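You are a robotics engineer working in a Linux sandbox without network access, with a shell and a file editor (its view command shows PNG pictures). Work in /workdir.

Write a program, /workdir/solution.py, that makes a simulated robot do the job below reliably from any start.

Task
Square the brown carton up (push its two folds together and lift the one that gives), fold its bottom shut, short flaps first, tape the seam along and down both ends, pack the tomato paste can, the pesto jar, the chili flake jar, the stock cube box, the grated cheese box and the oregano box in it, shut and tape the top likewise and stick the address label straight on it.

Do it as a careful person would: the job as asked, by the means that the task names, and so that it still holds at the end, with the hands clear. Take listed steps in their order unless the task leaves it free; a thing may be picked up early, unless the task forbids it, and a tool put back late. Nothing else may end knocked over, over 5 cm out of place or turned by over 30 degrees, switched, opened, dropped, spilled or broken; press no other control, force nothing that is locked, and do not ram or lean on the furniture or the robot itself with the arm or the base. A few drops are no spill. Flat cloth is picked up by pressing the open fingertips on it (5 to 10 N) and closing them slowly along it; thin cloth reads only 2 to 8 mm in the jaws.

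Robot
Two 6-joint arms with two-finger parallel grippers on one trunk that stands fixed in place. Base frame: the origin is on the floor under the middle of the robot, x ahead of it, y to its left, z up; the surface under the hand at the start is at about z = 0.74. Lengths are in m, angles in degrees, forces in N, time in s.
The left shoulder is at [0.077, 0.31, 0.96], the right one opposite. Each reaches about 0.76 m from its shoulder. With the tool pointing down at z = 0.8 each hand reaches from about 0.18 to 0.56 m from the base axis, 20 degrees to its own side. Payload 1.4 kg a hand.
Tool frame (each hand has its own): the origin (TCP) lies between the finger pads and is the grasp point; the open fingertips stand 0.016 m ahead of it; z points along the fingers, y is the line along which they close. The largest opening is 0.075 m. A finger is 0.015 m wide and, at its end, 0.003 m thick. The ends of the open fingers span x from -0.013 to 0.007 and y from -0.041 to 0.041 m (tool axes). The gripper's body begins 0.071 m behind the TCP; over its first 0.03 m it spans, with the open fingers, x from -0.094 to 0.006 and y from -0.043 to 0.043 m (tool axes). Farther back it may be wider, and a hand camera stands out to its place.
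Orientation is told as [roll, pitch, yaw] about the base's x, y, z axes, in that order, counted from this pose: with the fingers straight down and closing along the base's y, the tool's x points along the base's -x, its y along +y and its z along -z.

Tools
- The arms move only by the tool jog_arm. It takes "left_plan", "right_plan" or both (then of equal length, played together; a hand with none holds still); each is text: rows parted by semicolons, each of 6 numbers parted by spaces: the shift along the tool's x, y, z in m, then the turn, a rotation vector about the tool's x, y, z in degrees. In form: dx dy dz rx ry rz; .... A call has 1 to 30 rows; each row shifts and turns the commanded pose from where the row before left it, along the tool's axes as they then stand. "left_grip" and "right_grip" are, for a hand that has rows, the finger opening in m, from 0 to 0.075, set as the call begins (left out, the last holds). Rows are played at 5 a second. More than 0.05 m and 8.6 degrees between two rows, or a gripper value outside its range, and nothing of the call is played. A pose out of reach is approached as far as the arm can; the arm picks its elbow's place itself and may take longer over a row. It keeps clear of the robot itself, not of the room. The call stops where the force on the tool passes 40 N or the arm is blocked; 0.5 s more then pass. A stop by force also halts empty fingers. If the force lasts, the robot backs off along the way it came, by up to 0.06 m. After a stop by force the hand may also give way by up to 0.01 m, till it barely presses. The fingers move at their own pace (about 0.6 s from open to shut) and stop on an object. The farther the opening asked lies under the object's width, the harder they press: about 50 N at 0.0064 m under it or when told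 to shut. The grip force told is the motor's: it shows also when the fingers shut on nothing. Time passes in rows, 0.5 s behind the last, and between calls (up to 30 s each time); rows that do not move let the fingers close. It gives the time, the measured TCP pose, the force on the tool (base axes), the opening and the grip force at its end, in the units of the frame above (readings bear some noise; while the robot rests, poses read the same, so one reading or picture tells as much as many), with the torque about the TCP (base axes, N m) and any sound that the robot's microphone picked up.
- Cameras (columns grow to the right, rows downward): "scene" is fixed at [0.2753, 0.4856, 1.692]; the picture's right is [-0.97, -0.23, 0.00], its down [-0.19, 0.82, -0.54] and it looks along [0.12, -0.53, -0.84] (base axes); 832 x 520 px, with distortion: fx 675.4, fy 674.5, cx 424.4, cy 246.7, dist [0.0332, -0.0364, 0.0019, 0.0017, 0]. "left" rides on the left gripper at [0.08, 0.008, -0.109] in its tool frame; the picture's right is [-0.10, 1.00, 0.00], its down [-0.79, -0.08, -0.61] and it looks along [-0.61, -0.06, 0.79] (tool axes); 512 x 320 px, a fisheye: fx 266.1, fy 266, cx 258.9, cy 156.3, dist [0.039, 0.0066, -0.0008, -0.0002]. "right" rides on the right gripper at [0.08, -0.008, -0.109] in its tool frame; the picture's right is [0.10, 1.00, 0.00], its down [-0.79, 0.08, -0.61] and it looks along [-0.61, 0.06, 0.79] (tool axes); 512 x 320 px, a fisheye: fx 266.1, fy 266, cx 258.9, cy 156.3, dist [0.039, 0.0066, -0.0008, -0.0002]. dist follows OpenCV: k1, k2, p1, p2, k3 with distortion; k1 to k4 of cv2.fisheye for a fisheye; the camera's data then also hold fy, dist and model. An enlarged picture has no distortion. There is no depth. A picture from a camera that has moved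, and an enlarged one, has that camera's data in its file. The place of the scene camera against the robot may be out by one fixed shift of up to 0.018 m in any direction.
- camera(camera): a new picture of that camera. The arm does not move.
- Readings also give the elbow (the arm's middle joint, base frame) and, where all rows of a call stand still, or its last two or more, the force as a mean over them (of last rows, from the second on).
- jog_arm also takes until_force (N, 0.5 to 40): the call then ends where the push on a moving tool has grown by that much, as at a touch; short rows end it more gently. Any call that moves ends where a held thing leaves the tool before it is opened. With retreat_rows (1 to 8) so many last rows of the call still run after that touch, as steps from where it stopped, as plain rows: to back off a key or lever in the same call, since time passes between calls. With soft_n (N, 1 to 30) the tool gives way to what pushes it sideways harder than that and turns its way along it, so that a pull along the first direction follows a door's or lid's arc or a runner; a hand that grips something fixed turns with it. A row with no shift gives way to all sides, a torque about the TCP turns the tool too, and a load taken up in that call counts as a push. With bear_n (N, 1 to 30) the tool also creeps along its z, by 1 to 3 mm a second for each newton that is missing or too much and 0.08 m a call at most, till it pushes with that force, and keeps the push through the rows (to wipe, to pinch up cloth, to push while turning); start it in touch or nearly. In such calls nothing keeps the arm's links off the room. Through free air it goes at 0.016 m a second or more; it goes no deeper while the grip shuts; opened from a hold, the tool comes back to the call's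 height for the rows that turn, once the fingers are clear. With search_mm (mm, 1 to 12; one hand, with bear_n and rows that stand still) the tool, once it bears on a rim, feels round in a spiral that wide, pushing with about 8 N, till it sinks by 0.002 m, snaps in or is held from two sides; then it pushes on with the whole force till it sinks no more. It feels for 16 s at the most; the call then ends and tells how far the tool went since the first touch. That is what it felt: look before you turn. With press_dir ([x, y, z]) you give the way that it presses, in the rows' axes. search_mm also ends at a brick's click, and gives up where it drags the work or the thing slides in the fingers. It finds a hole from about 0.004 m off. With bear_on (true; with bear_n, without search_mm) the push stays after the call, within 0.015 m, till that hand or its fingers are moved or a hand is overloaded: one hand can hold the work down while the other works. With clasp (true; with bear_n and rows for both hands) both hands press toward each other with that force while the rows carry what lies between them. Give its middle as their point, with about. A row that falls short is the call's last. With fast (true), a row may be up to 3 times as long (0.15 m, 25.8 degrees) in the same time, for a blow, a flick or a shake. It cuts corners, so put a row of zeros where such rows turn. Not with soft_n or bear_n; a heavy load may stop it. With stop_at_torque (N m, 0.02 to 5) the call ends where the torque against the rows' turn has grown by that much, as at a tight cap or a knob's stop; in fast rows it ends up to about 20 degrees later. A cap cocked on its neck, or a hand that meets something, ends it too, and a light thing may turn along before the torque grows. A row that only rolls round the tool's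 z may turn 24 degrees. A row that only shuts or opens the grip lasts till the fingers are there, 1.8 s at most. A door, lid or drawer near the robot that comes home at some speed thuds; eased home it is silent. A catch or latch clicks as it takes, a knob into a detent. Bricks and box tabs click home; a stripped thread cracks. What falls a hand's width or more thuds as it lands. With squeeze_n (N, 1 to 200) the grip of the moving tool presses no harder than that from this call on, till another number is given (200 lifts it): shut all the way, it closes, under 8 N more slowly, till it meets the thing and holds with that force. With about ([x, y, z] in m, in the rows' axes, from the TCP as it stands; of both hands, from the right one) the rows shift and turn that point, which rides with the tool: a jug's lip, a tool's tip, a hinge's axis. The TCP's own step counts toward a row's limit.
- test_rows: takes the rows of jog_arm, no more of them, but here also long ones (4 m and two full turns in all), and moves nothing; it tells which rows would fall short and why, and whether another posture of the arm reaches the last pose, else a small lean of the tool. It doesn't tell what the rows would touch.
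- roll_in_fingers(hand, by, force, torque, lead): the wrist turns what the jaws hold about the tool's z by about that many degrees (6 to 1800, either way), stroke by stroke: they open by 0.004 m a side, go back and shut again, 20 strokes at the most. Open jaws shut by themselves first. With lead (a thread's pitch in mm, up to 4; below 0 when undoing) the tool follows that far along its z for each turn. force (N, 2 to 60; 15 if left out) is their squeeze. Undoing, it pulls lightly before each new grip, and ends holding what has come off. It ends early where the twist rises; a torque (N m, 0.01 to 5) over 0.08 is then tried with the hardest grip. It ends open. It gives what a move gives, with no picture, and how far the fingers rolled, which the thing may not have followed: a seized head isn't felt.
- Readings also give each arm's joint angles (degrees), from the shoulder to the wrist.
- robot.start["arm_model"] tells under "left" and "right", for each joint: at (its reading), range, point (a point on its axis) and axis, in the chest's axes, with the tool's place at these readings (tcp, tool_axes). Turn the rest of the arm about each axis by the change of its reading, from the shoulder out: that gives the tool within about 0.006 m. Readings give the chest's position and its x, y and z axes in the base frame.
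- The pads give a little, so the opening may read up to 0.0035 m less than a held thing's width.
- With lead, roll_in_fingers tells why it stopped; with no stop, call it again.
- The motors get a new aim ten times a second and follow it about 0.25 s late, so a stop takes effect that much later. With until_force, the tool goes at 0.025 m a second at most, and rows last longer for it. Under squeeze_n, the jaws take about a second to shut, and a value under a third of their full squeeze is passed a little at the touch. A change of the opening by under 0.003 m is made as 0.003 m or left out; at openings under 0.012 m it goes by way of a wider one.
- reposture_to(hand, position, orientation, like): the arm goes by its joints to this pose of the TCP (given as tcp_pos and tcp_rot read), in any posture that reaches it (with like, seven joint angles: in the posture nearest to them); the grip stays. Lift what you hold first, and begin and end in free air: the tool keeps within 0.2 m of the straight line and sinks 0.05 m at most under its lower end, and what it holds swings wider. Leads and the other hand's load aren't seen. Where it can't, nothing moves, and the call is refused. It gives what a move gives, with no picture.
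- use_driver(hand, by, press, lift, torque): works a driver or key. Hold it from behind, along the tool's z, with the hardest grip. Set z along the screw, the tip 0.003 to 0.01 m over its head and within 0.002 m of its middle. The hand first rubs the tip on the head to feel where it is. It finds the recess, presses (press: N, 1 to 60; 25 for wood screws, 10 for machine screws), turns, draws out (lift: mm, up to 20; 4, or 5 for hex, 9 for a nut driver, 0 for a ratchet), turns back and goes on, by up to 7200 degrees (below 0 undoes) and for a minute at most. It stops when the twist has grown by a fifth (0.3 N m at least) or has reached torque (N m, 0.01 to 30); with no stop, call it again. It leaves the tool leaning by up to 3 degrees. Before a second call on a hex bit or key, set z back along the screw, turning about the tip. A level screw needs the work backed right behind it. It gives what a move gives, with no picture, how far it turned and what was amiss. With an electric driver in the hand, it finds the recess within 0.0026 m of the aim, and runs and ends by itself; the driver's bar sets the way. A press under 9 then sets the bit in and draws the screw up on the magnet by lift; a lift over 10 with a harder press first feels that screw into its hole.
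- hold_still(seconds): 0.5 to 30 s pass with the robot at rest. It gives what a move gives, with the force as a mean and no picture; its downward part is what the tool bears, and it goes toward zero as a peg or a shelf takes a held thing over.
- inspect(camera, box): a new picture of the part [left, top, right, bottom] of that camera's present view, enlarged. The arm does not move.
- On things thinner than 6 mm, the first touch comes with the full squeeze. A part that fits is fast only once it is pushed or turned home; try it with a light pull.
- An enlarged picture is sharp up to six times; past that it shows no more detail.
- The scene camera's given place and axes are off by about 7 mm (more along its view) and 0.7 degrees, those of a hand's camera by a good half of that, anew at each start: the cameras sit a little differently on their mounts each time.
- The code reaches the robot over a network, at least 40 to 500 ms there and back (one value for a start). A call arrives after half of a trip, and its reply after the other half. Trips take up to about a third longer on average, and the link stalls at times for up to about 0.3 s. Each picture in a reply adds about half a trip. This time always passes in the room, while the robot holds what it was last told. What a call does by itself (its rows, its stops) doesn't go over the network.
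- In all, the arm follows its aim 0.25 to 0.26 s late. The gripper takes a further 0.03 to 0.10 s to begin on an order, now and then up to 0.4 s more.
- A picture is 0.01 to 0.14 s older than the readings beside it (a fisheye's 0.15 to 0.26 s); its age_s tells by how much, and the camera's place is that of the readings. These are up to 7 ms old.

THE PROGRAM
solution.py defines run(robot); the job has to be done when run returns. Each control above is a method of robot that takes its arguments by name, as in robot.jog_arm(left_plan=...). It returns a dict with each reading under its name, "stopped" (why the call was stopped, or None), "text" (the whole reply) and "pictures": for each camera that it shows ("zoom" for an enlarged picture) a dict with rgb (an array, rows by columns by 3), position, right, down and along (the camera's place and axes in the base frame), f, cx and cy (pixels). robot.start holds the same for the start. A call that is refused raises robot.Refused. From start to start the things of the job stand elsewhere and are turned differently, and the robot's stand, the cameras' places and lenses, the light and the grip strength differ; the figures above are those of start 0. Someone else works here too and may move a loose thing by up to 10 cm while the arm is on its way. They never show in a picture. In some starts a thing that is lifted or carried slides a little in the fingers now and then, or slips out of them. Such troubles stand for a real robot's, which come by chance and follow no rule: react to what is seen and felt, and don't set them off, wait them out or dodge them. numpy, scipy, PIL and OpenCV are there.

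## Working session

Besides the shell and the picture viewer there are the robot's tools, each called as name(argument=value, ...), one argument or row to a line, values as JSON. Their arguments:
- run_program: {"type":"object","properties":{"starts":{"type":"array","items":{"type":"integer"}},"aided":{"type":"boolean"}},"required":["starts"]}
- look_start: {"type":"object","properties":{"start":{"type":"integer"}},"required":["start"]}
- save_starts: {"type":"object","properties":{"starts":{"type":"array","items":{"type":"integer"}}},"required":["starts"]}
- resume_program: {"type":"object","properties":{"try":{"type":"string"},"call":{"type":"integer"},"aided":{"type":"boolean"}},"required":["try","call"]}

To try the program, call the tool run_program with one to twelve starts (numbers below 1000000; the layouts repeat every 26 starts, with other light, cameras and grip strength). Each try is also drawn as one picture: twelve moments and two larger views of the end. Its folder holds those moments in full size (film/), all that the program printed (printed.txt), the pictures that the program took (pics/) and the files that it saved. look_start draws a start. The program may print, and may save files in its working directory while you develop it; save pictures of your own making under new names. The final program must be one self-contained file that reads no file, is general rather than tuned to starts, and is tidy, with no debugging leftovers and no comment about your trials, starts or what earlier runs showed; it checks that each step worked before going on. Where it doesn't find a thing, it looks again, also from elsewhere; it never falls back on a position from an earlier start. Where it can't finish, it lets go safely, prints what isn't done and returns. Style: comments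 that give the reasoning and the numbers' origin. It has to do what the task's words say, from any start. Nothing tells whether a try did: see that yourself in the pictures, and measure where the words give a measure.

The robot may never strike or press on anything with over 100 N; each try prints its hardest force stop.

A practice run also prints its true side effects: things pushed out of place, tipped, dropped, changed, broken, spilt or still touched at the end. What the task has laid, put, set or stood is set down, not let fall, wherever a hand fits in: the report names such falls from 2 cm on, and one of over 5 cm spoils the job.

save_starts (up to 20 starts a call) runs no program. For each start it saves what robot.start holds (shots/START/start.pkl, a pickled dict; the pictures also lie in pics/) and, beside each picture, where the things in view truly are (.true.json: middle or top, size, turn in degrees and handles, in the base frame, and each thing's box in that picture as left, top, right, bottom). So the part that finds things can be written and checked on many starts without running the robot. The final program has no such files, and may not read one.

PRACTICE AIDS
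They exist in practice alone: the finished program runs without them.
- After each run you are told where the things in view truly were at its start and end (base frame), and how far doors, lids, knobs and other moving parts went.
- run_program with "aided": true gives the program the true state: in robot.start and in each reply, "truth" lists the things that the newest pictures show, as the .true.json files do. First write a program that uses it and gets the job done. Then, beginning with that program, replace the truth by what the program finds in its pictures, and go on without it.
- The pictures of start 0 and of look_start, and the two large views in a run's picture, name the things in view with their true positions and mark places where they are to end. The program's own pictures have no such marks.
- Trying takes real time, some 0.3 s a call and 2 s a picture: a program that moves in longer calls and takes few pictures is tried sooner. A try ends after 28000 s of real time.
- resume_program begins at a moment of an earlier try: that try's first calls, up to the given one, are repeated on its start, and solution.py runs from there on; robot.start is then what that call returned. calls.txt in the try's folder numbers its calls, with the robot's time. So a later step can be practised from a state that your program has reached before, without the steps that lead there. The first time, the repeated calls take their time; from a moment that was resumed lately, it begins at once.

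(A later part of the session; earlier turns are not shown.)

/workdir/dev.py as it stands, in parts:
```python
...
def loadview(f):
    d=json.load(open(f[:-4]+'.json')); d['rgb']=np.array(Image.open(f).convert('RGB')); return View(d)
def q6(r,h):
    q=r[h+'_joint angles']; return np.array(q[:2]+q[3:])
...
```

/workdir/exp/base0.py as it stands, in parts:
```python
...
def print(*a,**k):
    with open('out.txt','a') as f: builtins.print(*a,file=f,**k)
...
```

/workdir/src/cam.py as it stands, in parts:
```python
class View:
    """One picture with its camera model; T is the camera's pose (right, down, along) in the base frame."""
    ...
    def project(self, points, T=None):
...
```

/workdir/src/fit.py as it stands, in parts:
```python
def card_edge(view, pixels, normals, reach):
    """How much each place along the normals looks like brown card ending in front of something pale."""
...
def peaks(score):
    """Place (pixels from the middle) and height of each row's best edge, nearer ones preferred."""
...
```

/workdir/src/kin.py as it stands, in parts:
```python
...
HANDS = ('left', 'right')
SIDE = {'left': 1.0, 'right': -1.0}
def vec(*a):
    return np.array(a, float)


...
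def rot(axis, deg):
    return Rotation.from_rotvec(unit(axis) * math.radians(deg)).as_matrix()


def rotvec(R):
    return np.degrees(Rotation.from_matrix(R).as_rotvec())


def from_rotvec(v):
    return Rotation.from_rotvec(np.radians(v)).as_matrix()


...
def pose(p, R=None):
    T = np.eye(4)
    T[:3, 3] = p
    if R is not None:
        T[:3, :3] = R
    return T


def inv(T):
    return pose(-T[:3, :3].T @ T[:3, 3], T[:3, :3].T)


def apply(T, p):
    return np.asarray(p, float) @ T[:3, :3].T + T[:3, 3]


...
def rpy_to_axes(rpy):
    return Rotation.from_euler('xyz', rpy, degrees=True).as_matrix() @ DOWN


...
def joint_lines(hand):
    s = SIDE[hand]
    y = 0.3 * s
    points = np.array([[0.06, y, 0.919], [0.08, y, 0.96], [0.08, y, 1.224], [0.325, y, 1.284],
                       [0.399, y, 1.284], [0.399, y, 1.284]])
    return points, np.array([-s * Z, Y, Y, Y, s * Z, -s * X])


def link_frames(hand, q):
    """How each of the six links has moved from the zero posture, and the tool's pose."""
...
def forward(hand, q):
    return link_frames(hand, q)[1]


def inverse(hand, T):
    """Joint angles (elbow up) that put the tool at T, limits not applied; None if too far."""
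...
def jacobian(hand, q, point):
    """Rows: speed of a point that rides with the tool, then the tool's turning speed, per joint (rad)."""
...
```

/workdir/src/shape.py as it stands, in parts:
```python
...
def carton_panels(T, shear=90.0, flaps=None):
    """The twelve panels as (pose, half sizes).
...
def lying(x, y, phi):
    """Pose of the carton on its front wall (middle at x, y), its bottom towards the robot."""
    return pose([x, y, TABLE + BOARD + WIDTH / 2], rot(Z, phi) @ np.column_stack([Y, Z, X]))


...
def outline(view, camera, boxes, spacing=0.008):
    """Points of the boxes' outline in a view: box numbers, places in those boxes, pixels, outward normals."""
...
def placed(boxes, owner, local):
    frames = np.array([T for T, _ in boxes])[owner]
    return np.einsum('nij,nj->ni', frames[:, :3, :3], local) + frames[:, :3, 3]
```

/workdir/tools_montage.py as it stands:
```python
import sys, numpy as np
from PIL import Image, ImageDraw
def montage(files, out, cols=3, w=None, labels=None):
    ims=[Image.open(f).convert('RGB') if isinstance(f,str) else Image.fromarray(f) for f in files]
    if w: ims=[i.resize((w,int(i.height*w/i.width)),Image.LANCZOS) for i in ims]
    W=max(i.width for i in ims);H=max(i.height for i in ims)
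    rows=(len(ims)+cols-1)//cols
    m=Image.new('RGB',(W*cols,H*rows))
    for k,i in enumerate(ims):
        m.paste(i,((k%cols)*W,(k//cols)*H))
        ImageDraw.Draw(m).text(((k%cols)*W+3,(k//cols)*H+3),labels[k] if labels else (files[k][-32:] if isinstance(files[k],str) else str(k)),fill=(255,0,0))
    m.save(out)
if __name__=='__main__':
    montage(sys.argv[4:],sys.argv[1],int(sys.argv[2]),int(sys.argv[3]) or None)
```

View /workdir/tmp/m_032_start7.png

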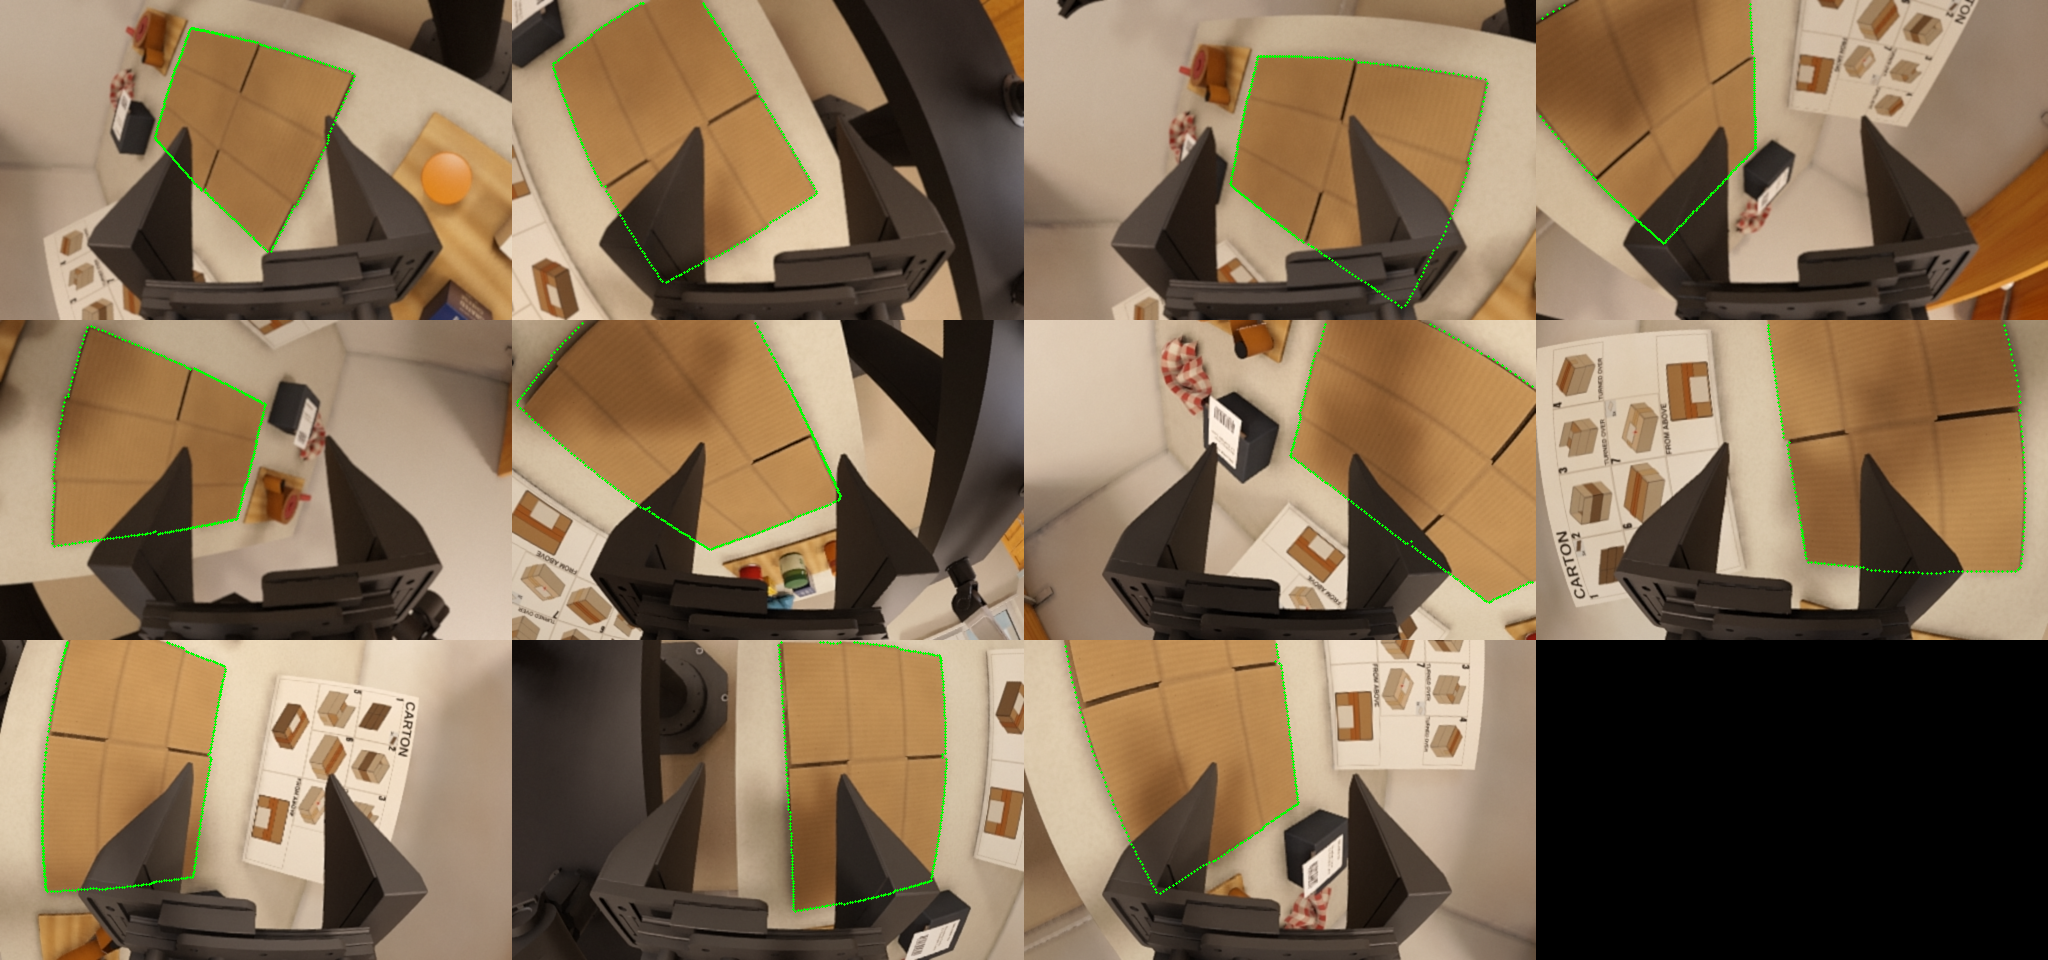

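```bash
cd /workdir; cat > tmp/cal2.py <<'E'
exec(open('/workdir/dev.py').read())
out=pickle.load(open('/workdir/tmp/cal1.pkl','rb'))
CAR={'032_start7':(0.451,-0.115,5.1),'032_start50':(0.39,0.01,0)}
for run,D in out.items():
    boxes=carton_panels(lying(*CAR[run]),2.3); L=pickle.load(open(f'/workdir/runs/{run}/log.pkl','rb'))
    for d in D:
        V=loadview(d['f']); o,l,px,n=outline(V,d['T'],boxes); off,st=peaks(card_edge(V,px,n,3)); ok=(st>0.12)&(np.abs(off)<1.5)
        d['P']=placed(boxes,o,l)[ok]; d['px']=(px+n*off[:,None])[ok]; d['nn']=n[ok]; V.rgb=V.smooth=None; d['V']=dict(V.__dict__); d['rms0']=np.sqrt(np.mean(off[ok]**2))
        r=L[d['k']][2]; h=d['h']; d['M']=pose(r[h+'_tcp_pos'],rpy_to_axes(r[h+'_tcp_rot']))
        kp=max(i for i in range(d['k']) if L[i][0]=='jog_arm'); d['qprev']=q6(L[kp][2],h)
    print(run,np.mean([d['rms0'] for d in D]))
pickle.dump(out,open('/workdir/tmp/cal2.pkl','wb'))
E
python3 tmp/cal2.py; cat > tmp/cal3.py <<'E'
exec(open('/workdir/dev.py').read())
out=pickle.load(open('/workdir/tmp/cal2.pkl','rb'))
def gravity(h,q):
    fr,T=link_frames(h,q); y=0.3*SIDE[h]; tau=np.zeros(6)
    for i,p,m in ((1,[0.08,y,1.09],1.4),(2,[0.2,y,1.275],1.0),(3,[0.385,y,1.3],0.45),(4,[0.41,y,1.284],0.4),(5,[0.47,y,1.275],0.7)):
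        J=jacobian(h,q,apply(fr[i],p)); J[:,i+1:]=0; tau+=J[:3].T@vec(0,0,-9.81*m)
    return tau
for run,D0 in out.items():
  for h in HANDS:
    D=[d for d in D0 if d['h']==h and d['g']>0.5]
    for d in D:
        V=View.__new__(View); V.__dict__.update(d['V']); d['v']=V; d['qq']=inverse(h,d['M']); d['tau']=gravity(h,d['qq']); d['mount']=inv(d['M'])@d['T0']
    print(run,h,len(D),'mount sd',np.std([d['mount'][:3,3] for d in D],0), 'dq',np.mean([d['qq']-d['q'] for d in D],0).round(2))
    mount=D[0]['mount']
    def cams(p):
        return [pose(p[30:33]/1000,from_rotvec(p[33:36]))@forward(h,d['qq']+p[:6]+p[12:18]*d['tau']+p[18:24]*np.tanh(d['tau']/0.1)+p[24:30]*np.sign(d['q']-d['qprev']))@mount@pose(p[6:9]/1000,from_rotvec(p[9:12])) for d in D]
    def res(p): return [((d['v'].project(d['P'],T)-d['px'])*d['nn']).sum(1) for d,T in zip(D,cams(p))]
    for name,sig in (('off+mount',[3]*6+[4]*3+[.5]*3+[0]*24),('+comp',[3]*6+[4]*3+[.5]*3+[.3,.3,.3,2,2,2]+[0]*18),('+comp+play',[3]*6+[4]*3+[.5]*3+[.3,.3,.3,2,2,2]+[.5]*6+[0]*12),('+dir',[3]*6+[4]*3+[.5]*3+[.3,.3,.3,2,2,2]+[.5]*12+[0]*6),('+base',[3]*6+[4]*3+[.5]*3+[.3,.3,.3,2,2,2]+[.5]*12+[3]*3+[.5]*3)):
        sig=np.array(sig,float); idx=np.nonzero(sig)[0]
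        def full(x): p=np.zeros(36); p[idx]=x*sig[idx]; return p
        s=least_squares(lambda x:np.r_[np.concatenate(res(full(x))),x],np.zeros(len(idx)),loss='soft_l1',max_nfev=12); p=full(s.x)
        print('  %-11s rms %.2f'%(name,np.sqrt(np.mean(np.concatenate(res(p))**2))),' | '.join(' '.join('%.2f'%v for v in p[i:i+6]) for i in range(0,36,6) if sig[i]>0))
E
python3 tmp/cal3.py
```

```text
032_start7 0.2505533147898579
032_start50 0.26258781614401544
032_start7 left 18 mount sd [0.001  0.0007 0.0005] dq [-0.01  0.01 -0.06  0.06 -0.01 -0.04]
  off+mount   rms 1.34 -1.10 1.71 -1.15 2.29 -1.11 1.09 | -1.25 0.09 2.53 -0.68 0.57 0.39
  +comp       rms 1.22 -1.05 1.16 -1.13 2.09 -1.03 1.12 | -0.85 -0.10 3.44 -0.55 0.58 0.36 | -0.00 0.05 -0.02 0.56 0.11 1.02
  +comp+play  rms 1.09 -1.05 0.64 -0.34 1.78 -0.93 1.03 | -0.35 -1.12 4.67 -0.54 0.53 0.31 | 0.00 0.06 -0.09 0.65 -1.21 -0.02 | -0.00 0.02 -0.01 0.16 0.58 0.14
  +dir        rms 0.96 -1.00 0.43 -0.69 1.82 -0.73 0.81 | -0.16 -2.25 5.61 -0.75 0.53 0.31 | -0.00 0.05 0.04 0.45 -2.13 -0.00 | -0.00 0.01 -0.02 0.10 0.74 -0.01 | -0.08 0.14 0.14 -0.07 -0.09 -0.33
  +base       rms 0.35 -1.94 0.77 -0.33 1.91 -1.06 1.71 | 0.46 -0.32 4.74 -0.41 0.40 0.20 | -0.00 0.04 0.02 0.48 -0.61 -0.07 | -0.00 0.02 -0.01 0.12 0.45 -0.01 | -0.01 0.01 0.03 -0.00 -0.09 -0.13 | 17.28 4.71 -5.02 -0.19 -1.11 -1.96
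032_start7 right 25 mount sd [0.0004 0.0008 0.0004] dq [ 0.01 -0.02  0.    0.02 -0.01 -0.01]
  off+mount   rms 1.14 0.66 1.34 -1.63 1.32 1.98 2.78 | -0.53 -0.32 2.73 0.15 -0.25 -0.08
  +comp       rms 0.96 0.66 0.31 -1.65 1.29 2.00 2.75 | -0.46 -3.45 5.80 0.10 -0.21 -0.06 | 0.00 0.04 0.06 0.53 0.66 0.87
  +comp+play  rms 0.95 0.68 0.24 -1.33 1.14 2.03 2.77 | -0.46 -3.48 5.53 0.08 -0.21 -0.06 | 0.00 0.04 0.04 0.44 0.94 -0.23 | -0.00 0.01 -0.03 0.07 -0.11 0.15
  +dir        rms 0.93 0.69 0.31 -1.86 1.24 2.03 2.78 | -0.36 -3.62 5.41 0.06 -0.24 -0.08 | -0.00 0.04 0.12 0.33 1.05 -0.07 | -0.00 0.01 -0.04 0.07 -0.13 0.20 | -0.06 -0.04 -0.02 -0.04 0.00 -0.04
  +base       rms 0.84 0.32 -0.77 -0.22 0.53 2.11 2.77 | -0.27 -2.74 4.51 0.06 -0.21 -0.07 | 0.00 0.09 0.10 0.29 0.86 0.28 | -0.00 -0.02 -0.01 0.12 -0.02 0.25 | -0.02 -0.03 -0.02 0.00 -0.03 -0.07 | 1.67 1.33 2.47 -0.08 0.08 0.30
032_start50 left 24 mount sd [0.001  0.0008 0.0003] dq [-0.02 -0.02  0.    0.04  0.01 -0.02]
  off+mount   rms 1.47 -0.23 1.17 -1.13 1.86 1.28 1.56 | -2.39 0.43 -0.37 -0.00 0.34 0.30
  +comp       rms 1.07 -0.07 -0.38 -0.67 1.78 1.64 1.57 | -1.91 1.66 5.56 0.46 0.30 0.26 | 0.00 0.04 -0.00 1.05 0.74 -13.88
  +comp+play  rms 1.06 -0.02 -0.34 -0.80 1.64 1.74 1.60 | -1.63 1.48 5.17 0.40 0.29 0.23 | 0.00 0.03 0.06 0.85 -0.07 -1.38 | 0.00 -0.01 -0.02 0.09 0.24 -1.11
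  +dir        rms 1.02 0.02 -0.50 -0.82 1.51 1.72 1.62 | -1.61 0.94 4.57 0.35 0.26 0.22 | 0.00 0.04 0.08 0.88 0.33 -1.02 | 0.00 -0.01 -0.02 0.08 0.16 -0.91 | -0.04 -0.04 -0.01 0.02 0.06 -0.05
  +base       rms 0.76 -1.52 0.19 -0.59 1.83 1.74 2.08 | -1.04 -0.82 -0.17 -0.16 0.14 0.09 | 0.00 0.08 0.12 0.55 0.17 0.27 | 0.00 0.01 -0.02 0.08 0.27 0.15 | -0.01 -0.01 0.02 0.03 -0.07 -0.04 | 15.47 -11.78 -1.17 -0.89 -1.08 -2.11
032_start50 right 25 mount sd [0.0011 0.0005 0.0003] dq [-0.01  0.01 -0.04  0.05 -0.01 -0.  ]
  off+mount   rms 1.28 -0.50 1.43 -1.10 0.87 -0.91 -1.53 | -6.99 0.88 -2.76 -0.06 0.07 0.16
  +comp       rms 0.91 -0.33 0.25 -0.80 0.85 -0.62 -1.52 | -7.39 -0.64 1.70 -0.04 0.14 0.23 | -0.00 0.03 0.01 0.64 0.13 -9.02
  +comp+play  rms 0.90 -0.28 0.42 -0.81 0.77 -0.60 -1.48 | -7.05 -0.46 1.09 -0.05 0.12 0.21 | 0.00 0.02 0.01 0.50 0.21 -2.51 | 0.00 0.01 -0.02 0.11 -0.05 -0.65
  +dir        rms 0.88 -0.29 0.27 -0.70 0.71 -0.61 -1.47 | -6.86 -0.38 1.37 -0.03 0.10 0.19 | 0.00 0.03 0.01 0.52 -0.16 -2.52 | -0.00 0.01 -0.02 0.10 0.02 -0.69 | -0.04 -0.02 -0.01 0.01 -0.09 -0.04
  +base       rms 0.71 -0.84 0.34 0.09 0.37 -0.85 -1.23 | -6.53 -0.00 -0.19 0.01 0.07 0.16 | -0.00 0.05 0.08 0.33 0.69 -0.68 | -0.00 0.01 0.00 0.16 0.14 -0.14 | -0.05 0.02 0.00 0.01 -0.05 -0.09 | 22.52 1.85 -2.60 0.11 -1.35 0.74
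```

```bash
cd /workdir; python3 - <<'E'
exec(open('/workdir/dev.py').read())
for s in (0,7,24,11):
    st=pickle.load(open(f'/workdir/shots/{s}/start.pkl','rb'))
    for h in HANDS:
        M=pose(st[h+'_tcp_pos'],rpy_to_axes(st[h+'_tcp_rot'])); V=View(st['pictures'][h]); m=inv(M)@V.T
        print(s,h,m[:3,3],rotvec(m[:3,:3]).round(2),V.f,V.c)
E
python3 - <<'E'
s=open('/workdir/tmp/cal3.py').read()
s=s.replace("d['qq']=inverse(h,d['M']);","d['qq']=inverse(h,d['T0']@inv(MOUNT[h]));").replace("mount=D[0]['mount']","mount=MOUNT[h]")
s=s.replace("def gravity","st=pickle.load(open('/workdir/shots/0/start.pkl','rb')); MOUNT={h:inv(pose(st[h+'_tcp_pos'],rpy_to_axes(st[h+'_tcp_rot'])))@View(st['pictures'][h]).T for h in HANDS}\ndef gravity")
s=s.replace("pose(p[30:33]/1000,from_rotvec(p[33:36]))@","pose(vec(0.06,0.3*SIDE[h],0.92)+p[30:33]/1000,from_rotvec(p[33:36]))@pose(-vec(0.06,0.3*SIDE[h],0.92))@")
s=s.replace("print('  %-11s","print('   ',[round(float(np.sqrt(np.mean(r**2))),1) for r in res(p)]) if name=='+base' else 0; print('  %-11s")
open('/workdir/tmp/cal3.py','w').write(s)
E
python3 tmp/cal3.py | cut -c1-260
```

```text
0 left [ 0.0807  0.0068 -0.1084] [-28.46 -31.36  91.84] [266.1 266. ] [258.9 156.3]
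0 right [ 0.0801 -0.0081 -0.1105] [-30.56 -27.73  81.17] [266.1 266. ] [258.9 156.3]
7 left [ 0.0795  0.0087 -0.1086] [-28.49 -31.35  91.77] [266.1 266. ] [258.9 156.3]
7 right [ 0.0802 -0.0074 -0.1102] [-30.59 -27.78  81.08] [266.1 266. ] [258.9 156.3]
24 left [ 0.0776  0.007  -0.1061] [-28.46 -31.44  91.7 ] [266.1 266. ] [258.9 156.3]
24 right [ 0.0797 -0.0074 -0.1105] [-30.6  -27.8   81.08] [266.1 266. ] [258.9 156.3]
11 left [ 0.0817  0.0083 -0.1084] [-28.44 -31.36  91.65] [266.1 266. ] [258.9 156.3]
11 right [ 0.0804 -0.008  -0.11  ] [-30.52 -27.64  80.95] [266.1 266. ] [258.9 156.3]
032_start7 left 18 mount sd [0.001  0.0007 0.0005] dq [-0.22 -0.04  0.03  0.19 -0.09 -0.26]
  off+mount   rms 1.35 -1.03 1.60 -1.17 2.36 -1.11 1.08 | -0.22 0.72 3.13 -0.68 0.53 0.30
  +comp       rms 1.19 -0.94 1.21 -1.34 2.12 -0.96 1.16 | 0.09 0.85 3.81 -0.54 0.57 0.30 | 0.00 0.04 0.00 0.58 -0.09 0.51
  +comp+play  rms 1.06 -0.95 0.69 -0.66 1.92 -0.88 1.07 | 0.54 -0.27 4.93 -0.53 0.53 0.25 | -0.00 0.05 -0.07 0.72 -1.30 0.09 | 0.00 0.02 -0.02 0.08 0.54 0.14
  +dir        rms 0.90 -0.89 0.38 -0.98 1.96 -0.63 0.85 | 0.85 -1.43 6.16 -0.79 0.51 0.24 | 0.00 0.05 0.08 0.49 -2.61 0.21 | 0.00 0.01 -0.03 0.03 0.78 0.05 | -0.09 0.14 0.13 -0.08 -0.13 -0.30
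    [0.2, 0.2, 0.3, 0.4, 0.3, 0.4, 0.3, 0.2, 0.2, 0.4, 0.3, 0.3, 0.4, 0.2, 0.4, 0.2, 0.3, 0.3]
  +base       rms 0.31 0.04 0.33 -0.36 2.09 -1.03 1.70 | 1.60 0.93 4.28 -0.45 0.38 0.13 | 0.00 0.05 0.06 0.39 -0.93 -0.05 | -0.00 0.01 -0.01 0.07 0.44 -0.02 | -0.02 0.03 0.04 -0.01 -0.11 -0.14 | 10.26 3.82 -5.81 -0.12 -1.12 -0.00
032_start7 right 25 mount sd [0.0004 0.0008 0.0004] dq [ 0.06  0.04 -0.07 -0.01  0.    0.02]
  off+mount   rms 1.14 0.69 1.49 -1.55 1.15 2.06 2.82 | -0.24 0.02 1.69 0.05 -0.21 -0.07
  +comp       rms 0.90 0.69 0.12 -1.03 1.02 2.08 2.79 | -0.11 -3.27 5.48 0.03 -0.18 -0.05 | -0.00 0.05 -0.00 0.68 0.73 -0.23
  +comp+play  rms 0.89 0.71 0.07 -0.79 0.88 2.10 2.80 | -0.11 -3.22 5.25 0.01 -0.17 -0.05 | 0.00 0.05 -0.02 0.60 0.86 -0.39 | -0.00 0.00 -0.02 0.07 -0.06 0.04
  +dir        rms 0.85 0.73 0.14 -1.35 1.03 2.10 2.82 | 0.05 -3.42 5.27 0.01 -0.21 -0.08 | 0.00 0.05 0.06 0.50 1.00 -0.30 | -0.00 0.00 -0.03 0.07 -0.08 0.10 | -0.07 -0.03 -0.00 -0.02 0.00 -0.06
    [0.8, 0.4, 2.5, 0.3, 0.4, 0.4, 0.4, 0.5, 0.9, 0.5, 0.6, 0.3, 0.5, 0.4, 0.2, 0.3, 0.7, 0.5, 0.5, 0.4, 0.5, 0.4, 0.4, 0.3, 0.5]
  +base       rms 0.72 0.73 -1.33 0.92 0.20 2.17 2.87 | 0.26 -1.88 3.62 -0.00 -0.16 -0.06 | -0.00 0.12 -0.01 0.46 0.65 0.22 | 0.00 -0.03 0.02 0.13 0.04 0.22 | -0.02 -0.03 0.00 0.04 -0.04 -0.09 | 6.22 2.03 2.33 -0.03 0.11 0.02
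032_start50 left 24 mount sd [0.001  0.0008 0.0003] dq [-0.06 -0.21  0.45 -0.11  0.03 -0.06]
  off+mount   rms 1.39 -0.35 1.07 -1.02 1.69 1.19 1.55 | -2.01 0.05 -0.13 0.11 0.49 0.37
  +comp       rms 0.94 -0.16 -0.16 -0.43 1.88 1.70 1.52 | -1.66 1.03 5.34 0.50 0.40 0.32 | -0.00 0.04 -0.10 1.12 0.37 -14.58
  +comp+play  rms 0.91 -0.10 -0.15 -0.64 1.70 1.83 1.56 | -1.35 0.82 4.88 0.43 0.39 0.29 | 0.00 0.03 -0.02 0.86 -0.65 -0.96 | -0.00 -0.00 -0.02 0.11 0.32 -1.15
  +dir        rms 0.82 -0.07 -0.34 -0.72 1.65 1.75 1.57 | -1.48 0.07 4.42 0.36 0.38 0.29 | 0.00 0.04 0.00 0.95 0.06 -0.82 | -0.00 -0.01 -0.02 0.07 0.16 -0.90 | -0.06 -0.08 -0.04 -0.01 0.06 -0.03
    [0.4, 0.4, 0.5, 0.5, 0.6, 0.6, 0.3, 0.4, 1.5, 0.2, 0.6, 0.7, 0.5, 0.5, 0.6, 0.6, 0.5, 0.3, 0.4, 0.3, 0.5, 0.3, 0.5, 0.4]
  +base       rms 0.56 0.39 0.42 -0.46 1.72 1.74 1.94 | -1.05 -1.43 0.74 -0.05 0.29 0.20 | -0.00 0.07 0.03 0.67 0.07 -0.23 | 0.00 0.01 -0.01 0.08 0.24 -0.13 | -0.03 -0.07 -0.02 0.01 -0.05 -0.04 | 8.12 0.50 -1.74 -0.72 -0.79 -0.01
032_start50 right 25 mount sd [0.0011 0.0005 0.0003] dq [ 0.03 -0.01  0.02 -0.04 -0.    0.02]
  off+mount   rms 1.11 -0.41 1.69 -1.22 0.80 -0.81 -1.45 | -6.73 1.60 -3.95 -0.05 0.12 0.21
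  +comp       rms 0.78 -0.29 0.35 -0.79 0.79 -0.57 -1.49 | -7.13 0.06 0.98 0.01 0.19 0.28 | 0.00 0.04 -0.00 0.64 0.20 -5.52
  +comp+play  rms 0.76 -0.25 0.50 -0.71 0.60 -0.55 -1.44 | -6.84 0.28 -0.13 -0.02 0.18 0.26 | 0.00 0.03 -0.00 0.48 -0.30 -1.06 | 0.00 0.01 -0.02 0.11 0.09 -0.50
  +dir        rms 0.75 -0.25 0.38 -0.74 0.53 -0.55 -1.45 | -6.70 0.53 -0.01 -0.00 0.16 0.25 | 0.00 0.04 0.02 0.47 -0.69 -1.11 | -0.00 0.01 -0.02 0.10 0.15 -0.55 | -0.02 -0.05 -0.02 -0.00 -0.08 0.02
    [0.5, 0.4, 0.4, 0.5, 0.4, 0.4, 0.5, 0.3, 0.3, 0.3, 0.6, 0.3, 0.6, 0.6, 0.4, 0.4, 0.5, 0.3, 0.3, 0.5, 0.4, 0.4, 0.5, 0.4, 0.3]
  +base       rms 0.44 0.06 -0.18 0.48 0.23 -0.83 -1.06 | -6.30 1.64 -2.56 0.01 0.12 0.22 | 0.00 0.09 0.08 0.19 0.02 0.19 | 0.00 -0.00 0.01 0.17 0.28 0.04 | -0.04 0.00 0.01 0.01 -0.03 -0.05 | 6.52 0.53 -3.97 0.05 -1.36 0.00
```

```bash
cd /workdir; cat > tmp/cal4.py <<'E'
exec(open('/workdir/dev.py').read())
out=pickle.load(open('/workdir/tmp/cal2.pkl','rb'))
for run,D0 in out.items():
  for h in HANDS:
    D=[d for d in D0 if d['h']==h]
    a=np.array([1000*(d['M'][:3,3]-forward(h,d['q'])[:3,3]) for d in D]); 
    r=np.array([rotvec(d['M'][:3,:3]@forward(h,d['q'])[:3,:3].T) for d in D])
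    c=np.array([1000*(d['T0'][:3,3]-apply(d['M'],[0.08,0.008*SIDE[h],-0.109])) for d in D])
    c2=np.array([1000*(d['T0'][:3,3]-apply(forward(h,d['q']),[0.08,0.008*SIDE[h],-0.109])) for d in D])
    e=np.array([d['q']-inverse(h,d['cmd']) for d in D])
    print(run,h,'tcp-FK',a.mean(0).round(1),a.std(0).round(1),r.std(0).round(2),'cam-tcp',c.mean(0).round(1),c.std(0).round(1),'cam-FK',c2.mean(0).round(1),c2.std(0).round(1)); print('    q-cmd',e.mean(0).round(2),e.std(0).round(2))
E
python3 tmp/cal4.py
```

```text
032_start7 left tcp-FK [0.  0.1 0.1] [0.2 0.2 0.4] [0.04 0.06 0.04] cam-tcp [ 0.5  1.  -0.5] [0.4 0.2 0.3] cam-FK [ 0.5  1.  -0.4] [0.3 0.2 0.4]
    q-cmd [ 0.02 -0.03  0.07 -0.05  0.08  0.09] [0.06 0.23 0.3  0.33 0.27 0.24]
032_start7 right tcp-FK [-0.1  0.1  0.1] [0.2 0.2 0.3] [0.04 0.05 0.04] cam-tcp [-0.2  0.2  1.3] [0.4 0.4 0.5] cam-FK [-0.3  0.2  1.4] [0.5 0.4 0.5]
    q-cmd [-0.05 -0.1   0.07 -0.04 -0.04 -0.06] [0.18 0.16 0.23 0.26 0.24 0.23]
032_start50 left tcp-FK [-0.   0.1  0.1] [0.2 0.2 0.3] [0.05 0.06 0.05] cam-tcp [-1.  -0.3 -0.4] [0.4 0.3 0.8] cam-FK [-1.  -0.2 -0.3] [0.4 0.4 0.8]
    q-cmd [ 0.06 -0.   -0.02  0.16  0.03 -0.14] [0.13 0.21 0.33 0.78 0.25 0.55]
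032_start50 right tcp-FK [-0.  -0.   0.1] [0.2 0.2 0.2] [0.04 0.05 0.06] cam-tcp [-0.2 -0.4  1.1] [0.6 0.8 0.4] cam-FK [-0.2 -0.4  1.1] [0.7 0.9 0.4]
    q-cmd [-0.   -0.01  0.07 -0.04 -0.04 -0.02] [0.17 0.27 0.39 0.32 0.23 0.31]
```

```bash
cd /workdir; cat > tmp/cal5.py <<'E'
exec(open('/workdir/dev.py').read())
out=pickle.load(open('/workdir/tmp/cal2.pkl','rb'))
st=pickle.load(open('/workdir/shots/7/start.pkl','rb')); MOUNT={h:pose([0.08,0.008*SIDE[h],-0.109],(inv(pose(st[h+'_tcp_pos'],rpy_to_axes(st[h+'_tcp_rot'])))@View(st['pictures'][h]).T)[:3,:3]) for h in HANDS}
def gravity(h,q):
    fr,T=link_frames(h,q); y=0.3*SIDE[h]; tau=np.zeros(6)
    for i,p,m in ((1,[0.08,y,1.09],1.4),(2,[0.2,y,1.275],1.0),(3,[0.385,y,1.3],0.45),(4,[0.41,y,1.284],0.4),(5,[0.47,y,1.275],0.7)):
        J=jacobian(h,q,apply(fr[i],p)); J[:,i+1:]=0; tau+=J[:3].T@vec(0,0,-9.81*m)
    return tau
def twist_cols(h,d):
    # columns: camera motion (base frame translation of origin-twist, rotation) per unit parameter
    q=d['qq']; fr,T=link_frames(h,q); pts,dirs=joint_lines(h); cols={}; C=T@MOUNT[h]
    def R(a,p): a=a*math.pi/180; return np.r_[np.cross(a,C[:3,3]-p),a]
    def Tr(a): return np.r_[a/1000,0,0,0]
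    for i in range(6):
        F=fr[i-1] if i else np.eye(4); p=apply(F,pts[i]); a=F[:3,:3]@dirs[i]
        cols['off%d'%i]=R(a,p); cols['comp%d'%i]=R(a,p)*d['tau'][i]; cols['play%d'%i]=R(a,p)*np.tanh(d['tau'][i]/0.1); cols['dir%d'%i]=R(a,p)*np.sign(d['q']-d['qprev'])[i]
        cols['gain%d'%i]=R(a,p)*(q[i]-(25,20,95,45,90,0)[i])/100
        for k,n in enumerate('xyz'):
            cols['lt%d%s'%(i,n)]=Tr(F[:3,k])
            if abs(dirs[i][k])<0.5: cols['lr%d%s'%(i,n)]=R(F[:3,k],p)
    for k,n in enumerate('xyz'): cols['mt'+n]=Tr(T[:3,k]); cols['mr'+n]=R(T[:3,k],C[:3,3])
    return cols,C
SIG=dict(off=2,comp=0.5,play=0.4,dir=0.3,gain=2,lt=3,lr=0.7,mt=4,mr=0.5)
import re
DATA={}
for run,D0 in out.items():
  for h in HANDS:
    D=[d for d in D0 if d['h']==h and d['g']>0.5]; A=[];B=[];I=[]
    for j,d in enumerate(D):
        V=View.__new__(View); V.__dict__.update(d['V']); d['qq']=inverse(h,d['M']); d['tau']=gravity(h,d['qq'])
        cols,C=twist_cols(h,d); names=list(cols); G=np.column_stack([cols[n] for n in names])
        T=d['T']; e=np.r_[T[:3,3]-C[:3,3],np.radians(rotvec(T[:3,:3]@C[:3,:3].T))]
        f=lambda x:((V.project(d['P'],pose(T[:3,3]+x[:3],from_rotvec(np.degrees(x[3:]))@T[:3,:3]))-d['px'])*d['nn']).sum(1)
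        r0=f(np.zeros(6)); J=np.column_stack([(f(x*1e-5)-r0)*1e5 for x in np.eye(6)])
        A.append(J@G); B.append(J@e-r0); I+=[j]*len(r0)
    DATA[run,h]=(np.vstack(A),np.concatenate(B),np.array(I),names)
def fit(key,use,show=False):
    A,B,I,names=DATA[key]; sig=np.array([SIG[re.match('[a-z]+?(?=\d|[xyz]$)',n).group()]*bool(re.match(use,n)) for n in names]); w=np.ones(len(B))
    for it in range(6):
        As=A*sig*w[:,None]; x=np.linalg.solve(As.T@As+np.eye(len(sig)),As.T@(B*w)); r=A@(x*sig)-B
        rv=np.sqrt(np.bincount(I,r*r)/np.bincount(I)); w=(1/np.sqrt(1+(rv/0.6)**4))[I]
    print('  %-40s med %.2f 80%% %.2f'%(use,np.median(rv),np.percentile(rv,80)),' '.join('%s=%.2f'%(n,v*s) for n,v,s in zip(names,x,sig) if s and abs(v)>0.5 and not n.startswith('m')) if show else '')
if __name__=='__main__':
  for key in DATA:
    print(key)
    fit(key,'off|m'); fit(key,'off|m|comp'); fit(key,'off|m|comp|gain',True); fit(key,'off|m|comp|lr0|lt0',True);fit(key,'off|m|comp|lt',True); fit(key,'off|m|comp|lr',True); fit(key,'off|m|comp|l|gain|play|dir',True)
E
python3 tmp/cal5.py 2>&1 | cut -c1-250
```

```text
/workdir/tmp/cal5.py:38: SyntaxWarning: invalid escape sequence '\d'
  A,B,I,names=DATA[key]; sig=np.array([SIG[re.match('[a-z]+?(?=\d|[xyz]$)',n).group()]*bool(re.match(use,n)) for n in names]); w=np.ones(len(B))
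('032_start7', 'left')
  off|m                                    med 0.81 80% 1.78 
  off|m|comp                               med 0.75 80% 1.90 
  off|m|comp|gain                          med 0.76 80% 1.59 off1=1.42 off3=1.34 comp3=0.93 off4=-1.08 comp4=0.37
  off|m|comp|lr0|lt0                       med 0.39 80% 0.60 lt0x=9.19 lt0y=5.47 lr0y=-1.00 lt0z=-5.51 off3=2.27 comp3=0.46 off4=-1.20 comp4=0.57 off5=1.66 comp5=0.47
  off|m|comp|lt                            med 0.41 80% 0.62 lt0x=12.28 lt0y=8.29 lt0z=-2.35 lt1x=7.19 lt1z=-2.35 off3=2.05 lt3x=-2.65 comp4=0.49 lt4x=-4.36 off5=1.52 comp5=-0.36 lt5y=-1.65
  off|m|comp|lr                            med 0.62 80% 0.83 off0=-1.51 lr0y=-1.00 off1=1.91 off2=-1.54 lr2x=0.90 off3=1.45 comp3=0.30 lr3z=-0.64 off4=-1.53 lr4x=-0.73 off5=1.34 comp5=0.43
  off|m|comp|l|gain|play|dir               med 0.27 80% 0.34 lt0x=9.92 lt0y=2.87 lr0y=-1.26 lt0z=-3.25 lt1x=1.58 lr1x=-0.47 lt1z=-3.25 off3=1.75 comp3=0.54 lt3x=-2.23 play4=0.31 lt4x=-2.38 off5=1.74 play5=0.25 lt5y=2.10
('032_start7', 'right')
  off|m                                    med 0.78 80% 1.53 
  off|m|comp                               med 0.63 80% 0.97 
  off|m|comp|gain                          med 0.52 80% 0.87 gain1=-1.14 off2=1.14 comp2=-0.30 gain2=-1.15 comp3=0.61 off4=2.03 comp4=1.41 off5=2.67
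  off|m|comp|lr0|lt0                       med 0.50 80% 0.91 lt0x=4.66 lt0y=2.17 off1=-1.10 comp3=0.36 off4=2.15 comp4=0.66 off5=2.62 comp5=0.39
  off|m|comp|lt                            med 0.43 80% 0.89 lt0x=3.03 lt0y=1.74 lt0z=-1.58 lt1x=2.84 lt1z=-1.58 lt2z=-2.17 comp3=0.37 lt3x=-2.43 off4=2.12 comp4=1.13 lt4x=-6.22 off5=2.61 comp5=0.47 lt5x=2.03
  off|m|comp|lr                            med 0.49 80% 1.12 off0=1.37 lr0y=-0.58 comp3=0.68 lr3z=-0.57 off4=1.83 comp4=1.27 lr4y=1.15 off5=2.50
  off|m|comp|l|gain|play|dir               med 0.38 80% 0.64 lt0x=5.24 lt0y=1.88 lr0y=-0.48 off4=2.03 comp4=1.23 lt4x=-5.09 off5=2.68 play5=0.28 lt5x=2.08
('032_start50', 'left')
  off|m                                    med 1.43 80% 1.94 
  off|m|comp                               med 0.76 80% 1.49 
  off|m|comp|gain                          med 0.69 80% 0.92 gain0=-1.51 off1=2.78 gain1=1.35 off2=-2.88 off3=2.49 comp3=0.25 gain3=-1.15 off4=1.55 comp4=1.90 gain4=1.04 off5=1.52 comp5=-0.47
  off|m|comp|lr0|lt0                       med 0.50 80% 0.79 lt0x=10.41 lr0x=-0.59 lr0y=-0.98 lt0z=-4.55 off3=1.72 comp3=0.58 off4=1.56 comp4=0.67 off5=2.01
  off|m|comp|lt                            med 0.51 80% 0.65 lt0x=14.81 off1=1.46 lt1x=-6.92 off3=1.10 comp3=0.58 lt3x=-2.53 off4=1.37 comp4=0.59 off5=2.07 comp5=-0.54
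  off|m|comp|lr                            med 0.61 80% 0.80 lr0x=-1.51 lr0y=-2.10 off1=3.90 lr1x=0.41 lr1z=0.56 off2=-2.22 comp3=0.76 comp4=1.74 lr4y=1.31 off5=1.87 comp5=-0.83
  off|m|comp|l|gain|play|dir               med 0.34 80% 0.45 lt0x=10.14 lr0y=-0.76 lt0z=-1.81 off1=1.32 gain1=1.18 lr1x=-0.65 lt1z=-1.81 off3=1.36 comp3=0.38 off4=1.74 play4=0.30 off5=1.90 play5=0.32 lr5y=-0.50
('032_start50', 'right')
  off|m                                    med 1.12 80% 1.78 
  off|m|comp                               med 0.69 80% 1.21 
  off|m|comp|gain                          med 0.55 80% 1.12 off1=1.90 gain1=1.58 gain2=-1.51 gain3=-1.14 comp4=1.34 off5=-1.54 comp5=-0.44
  off|m|comp|lr0|lt0                       med 0.48 80% 0.92 lt0x=5.28 lt0y=1.63 lr0y=-1.04 lt0z=-3.86 comp4=0.52 off5=-1.27
  off|m|comp|lt                            med 0.47 80% 0.96 lt0x=9.73 lt0z=-2.82 off1=-1.26 lt1z=-2.82 comp3=0.31 lt3x=-2.46 lt4x=2.75 off5=-1.21 lt5x=-2.00 lt5y=3.27
  off|m|comp|lr                            med 0.53 80% 0.97 lr0y=-1.70 off1=1.61 lr1x=-0.80 off2=-1.31 lr2z=0.60 comp3=0.58 lr3z=0.45 comp4=1.39 lr4y=0.42 off5=-1.35 comp5=-0.49
  off|m|comp|l|gain|play|dir               med 0.38 80% 0.44 lt0x=7.54 lt0y=2.06 lr0y=-1.21 lr1x=-0.40 lt2z=-4.57 comp3=0.46 lt3x=-3.37 comp4=0.36 off5=-1.23 play5=-0.27 lt5y=1.64 lr5y=0.46
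```

```bash
cd /workdir; python3 - <<'E'
s=open('tmp/cal5.py').read()
s=s.replace("A.append(J@G);","""rel=d['px']-V.c; rad=(rel*d['nn']).sum(1); rr=(rel**2).sum(1)/266**2
        def shift(v): return ((V.project(d['P']+v*1e-3,T)-V.project(d['P'],T))*d['nn']).sum(1)
        cc={'032_start7':(0.451,-0.115,5.1),'032_start50':(0.39,0.01,0)}[run]; Q=rot(Z,cc[2]); loc=(d['P']-vec(cc[0],cc[1],0))@Q; loc[:,1]+=0.085
        ex={'f0':rad/100,'f1':rad*rr/100,'f2':rel[:,1]*d['nn'][:,1]/100,'e0':np.ones(len(rad)),'g0':shift(loc[:,:1]/0.135*Q[:,0]),'g1':shift(loc[:,1:2]/0.205*Q[:,1]),'g2':shift((d['P'][:,2:]-0.74)/0.01*Z)}
        names=names+list(ex)
        A.append(np.column_stack([J@G]+list(ex.values())));""").replace("SIG=dict(","SIG=dict(f=1,e=0.5,g=1.5,")
s=s[:s.index("if __name__")]+"""if __name__=='__main__':
  for key in DATA:
    print(key)
    fit(key,'off|m|comp|f|e|g\\\\d',True); fit(key,'off|m|comp|f|e|g\\\\d|play|dir',True); fit(key,'off|m|comp|f|e|g\\\\d|play|dir|lt0|lr0',True)
"""
s=s.replace("'[a-z]+?(?=\\d|[xyz]$)'","r'[a-z]+?(?=\\d|[xyz]$)'").replace("abs(v)>0.5","abs(v)>0.3")
open('tmp/cal5.py','w').write(s)
E
python3 tmp/cal5.py 2>&1 | cut -c1-290
```

```text
('032_start7', 'left')
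  off|m|comp|f|e|g\d                       med 0.56 80% 1.95 off0=-0.85 off1=1.49 off2=-2.37 off3=2.53 comp3=0.33 off4=-0.99 comp4=0.63 off5=0.68 comp5=0.19 f1=-0.92 f2=-0.47 e0=-0.44 g0=1.94 g1=1.13 g2=-1.35
  off|m|comp|f|e|g\d|play|dir              med 0.48 80% 1.60 off0=-1.04 dir1=0.17 dir2=0.18 off3=1.72 comp3=0.83 off4=-1.11 comp4=-1.05 play4=0.69 off5=0.74 play5=-0.28 f0=0.35 f2=-0.53 e0=-0.58 g0=1.82 g1=1.00 g2=-0.54
  off|m|comp|f|e|g\d|play|dir|lt0|lr0      med 0.34 80% 0.41 lt0x=9.06 lt0y=3.63 lr0y=-1.20 lt0z=-4.40 off1=0.62 off3=2.02 comp3=0.56 off4=-1.07 comp4=-0.55 play4=0.47 dir4=-0.09 off5=1.61 dir5=-0.11 f0=0.62 e0=-0.46 g0=0.88 g2=-1.23
('032_start7', 'right')
  off|m|comp|f|e|g\d                       med 0.42 80% 0.89 off0=0.63 off2=0.83 comp2=-0.23 off3=0.66 comp3=0.64 off4=2.05 comp4=0.49 off5=2.72 e0=-0.29 g0=2.40 g1=2.35 g2=-0.86
  off|m|comp|f|e|g\d|play|dir              med 0.37 80% 0.83 off0=0.68 off2=0.61 comp2=-0.17 comp3=0.47 off4=2.09 comp4=0.29 off5=2.76 play5=-0.16 e0=-0.47 g0=2.60 g1=2.38 g2=-0.83
  off|m|comp|f|e|g\d|play|dir|lt0|lr0      med 0.34 80% 0.77 off0=0.68 lt0x=2.98 lr0x=0.22 lr0y=-0.26 comp3=0.35 play3=0.13 off4=2.19 comp4=0.51 off5=2.74 f0=0.37 e0=-0.30 g0=1.65 g1=1.05 g2=-0.80
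('032_start50', 'left')
  off|m|comp|f|e|g\d                       med 0.75 80% 1.21 off1=-0.74 off2=-0.76 comp2=0.16 off3=1.48 comp3=0.18 off4=1.90 comp4=-0.31 off5=1.45 comp5=-0.61 f0=-1.03 g0=2.51 g1=3.16 g2=-0.66
  off|m|comp|f|e|g\d|play|dir              med 0.49 80% 1.17 off1=-0.64 off3=1.48 comp3=0.52 off4=1.70 play4=0.33 off5=1.40 comp5=-0.15 play5=-0.90 e0=-0.50 g0=2.57 g1=2.84 g2=-1.08
  off|m|comp|f|e|g\d|play|dir|lt0|lr0      med 0.31 80% 0.45 lt0x=7.15 lr0x=-0.48 lr0y=-1.20 lt0z=-1.81 off1=0.93 off3=1.66 comp3=0.48 off4=1.73 comp4=-0.42 play4=0.37 off5=1.95 play5=0.26 e0=0.36 g0=0.92 g1=0.64 g2=-1.17
('032_start50', 'right')
  off|m|comp|f|e|g\d                       med 0.57 80% 0.82 off3=0.66 comp3=0.19 comp4=-0.48 off5=-1.44 comp5=-0.33 f1=0.56 e0=-0.15 g0=2.65 g1=3.50 g2=-1.17
  off|m|comp|f|e|g\d|play|dir              med 0.49 80% 0.81 comp3=0.23 comp4=-1.16 play4=0.19 off5=-1.41 play5=-0.39 f0=0.33 f1=0.50 e0=-0.65 g0=3.00 g1=3.71 g2=-0.91
  off|m|comp|f|e|g\d|play|dir|lt0|lr0      med 0.39 80% 0.52 lt0x=2.79 lr0y=-1.39 off1=0.80 play3=0.17 off4=-0.83 play4=0.19 off5=-1.17 g0=1.27 g1=1.45
```

```bash
cd /workdir
cat > tmp/tips.py <<'E'
exec(open('/workdir/dev.py').read())
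def fingertips(views,guess):
    pale=np.max([v.smooth.max(2) for v in views],0); out=[]
    for u,v in np.rint(guess).astype(int):
        win=cv2.resize(pale[v-28:v+36,u-32:u+32],None,fx=4,fy=4,interpolation=cv2.INTER_LINEAR)
        dark=np.percentile(win[-60:],10); back=np.median(win[:40])
        n,lab,st,_=cv2.connectedComponentsWithStats((win<(dark+back)/2).astype(np.uint8))
        ids=lab[-1][lab[-1]>0]
        if not len(ids): out.append([np.nan]*2); continue
        r,c=np.nonzero(lab==np.bincount(ids).argmax()); top=r<r.min()+20
        out.append([u-32+(c[top].mean()+0.5)/4-0.5,v-28+r.min()/4-0.5])
    return np.array(out)
Rs={h:[] for h in HANDS}; res={h:[] for h in HANDS}
for s in range(26):
    st=pickle.load(open(f'/workdir/shots/{s}/start.pkl','rb'))
    for h in HANDS:
        V=View(st['pictures'][h]); M=pose(st[h+'_tcp_pos'],rpy_to_axes(st[h+'_tcp_rot'])); m=inv(M)@V.T; Rs[h].append(np.r_[m[:3,3],rotvec(m[:3,:3])])
        m[:3,3]=[0.08,0.008*SIDE[h],-0.109]
        g=V.project(vec([0.007,-0.039,0.016],[0.007,0.039,0.016]),m); t=fingertips([V],g); res[h].append((t-g).ravel())
for h in HANDS:
    a=np.array(Rs[h]); print(h,a.mean(0).round(4),a.std(0).round(4)); r=np.array(res[h]); ok=np.abs(r).max(1)<22
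    print(ok.sum(),np.median(r[ok],0),r[ok].mean(0),r[ok].std(0),'sep',np.median(r[ok,2]-r[ok,0]),np.std(r[ok,2]-r[ok,0]),'roll',np.median(r[ok,3]-r[ok,1]),np.std(r[ok,3]-r[ok,1]))
E
python3 tmp/tips.py
```

```text
left [  0.0803   0.0077  -0.1083 -28.4309 -31.3585  91.7566] [0.001  0.0009 0.0005 0.051  0.065  0.0579]
23 [-0.8243  1.2832  2.3544 -0.4212] [-0.4089  1.2242  0.6527 -0.8862] [5.0044 4.8798 5.3    7.2376] sep 0.6417113444433653 5.417146565458729 roll -0.44469005029058906 5.462767109595395
right [  0.08    -0.0079  -0.1104 -30.5578 -27.7069  81.0958] [0.0003 0.0003 0.0002 0.0487 0.06   0.0687]
24 [0.9687 0.0281 0.7832 1.8037] [ 1.6833  0.416  -0.4462  1.9146] [7.4364 4.1034 4.3573 4.0206] sep 0.3312552181154018 7.873006025702131 roll 0.7547833716543835 1.881892610439026
```

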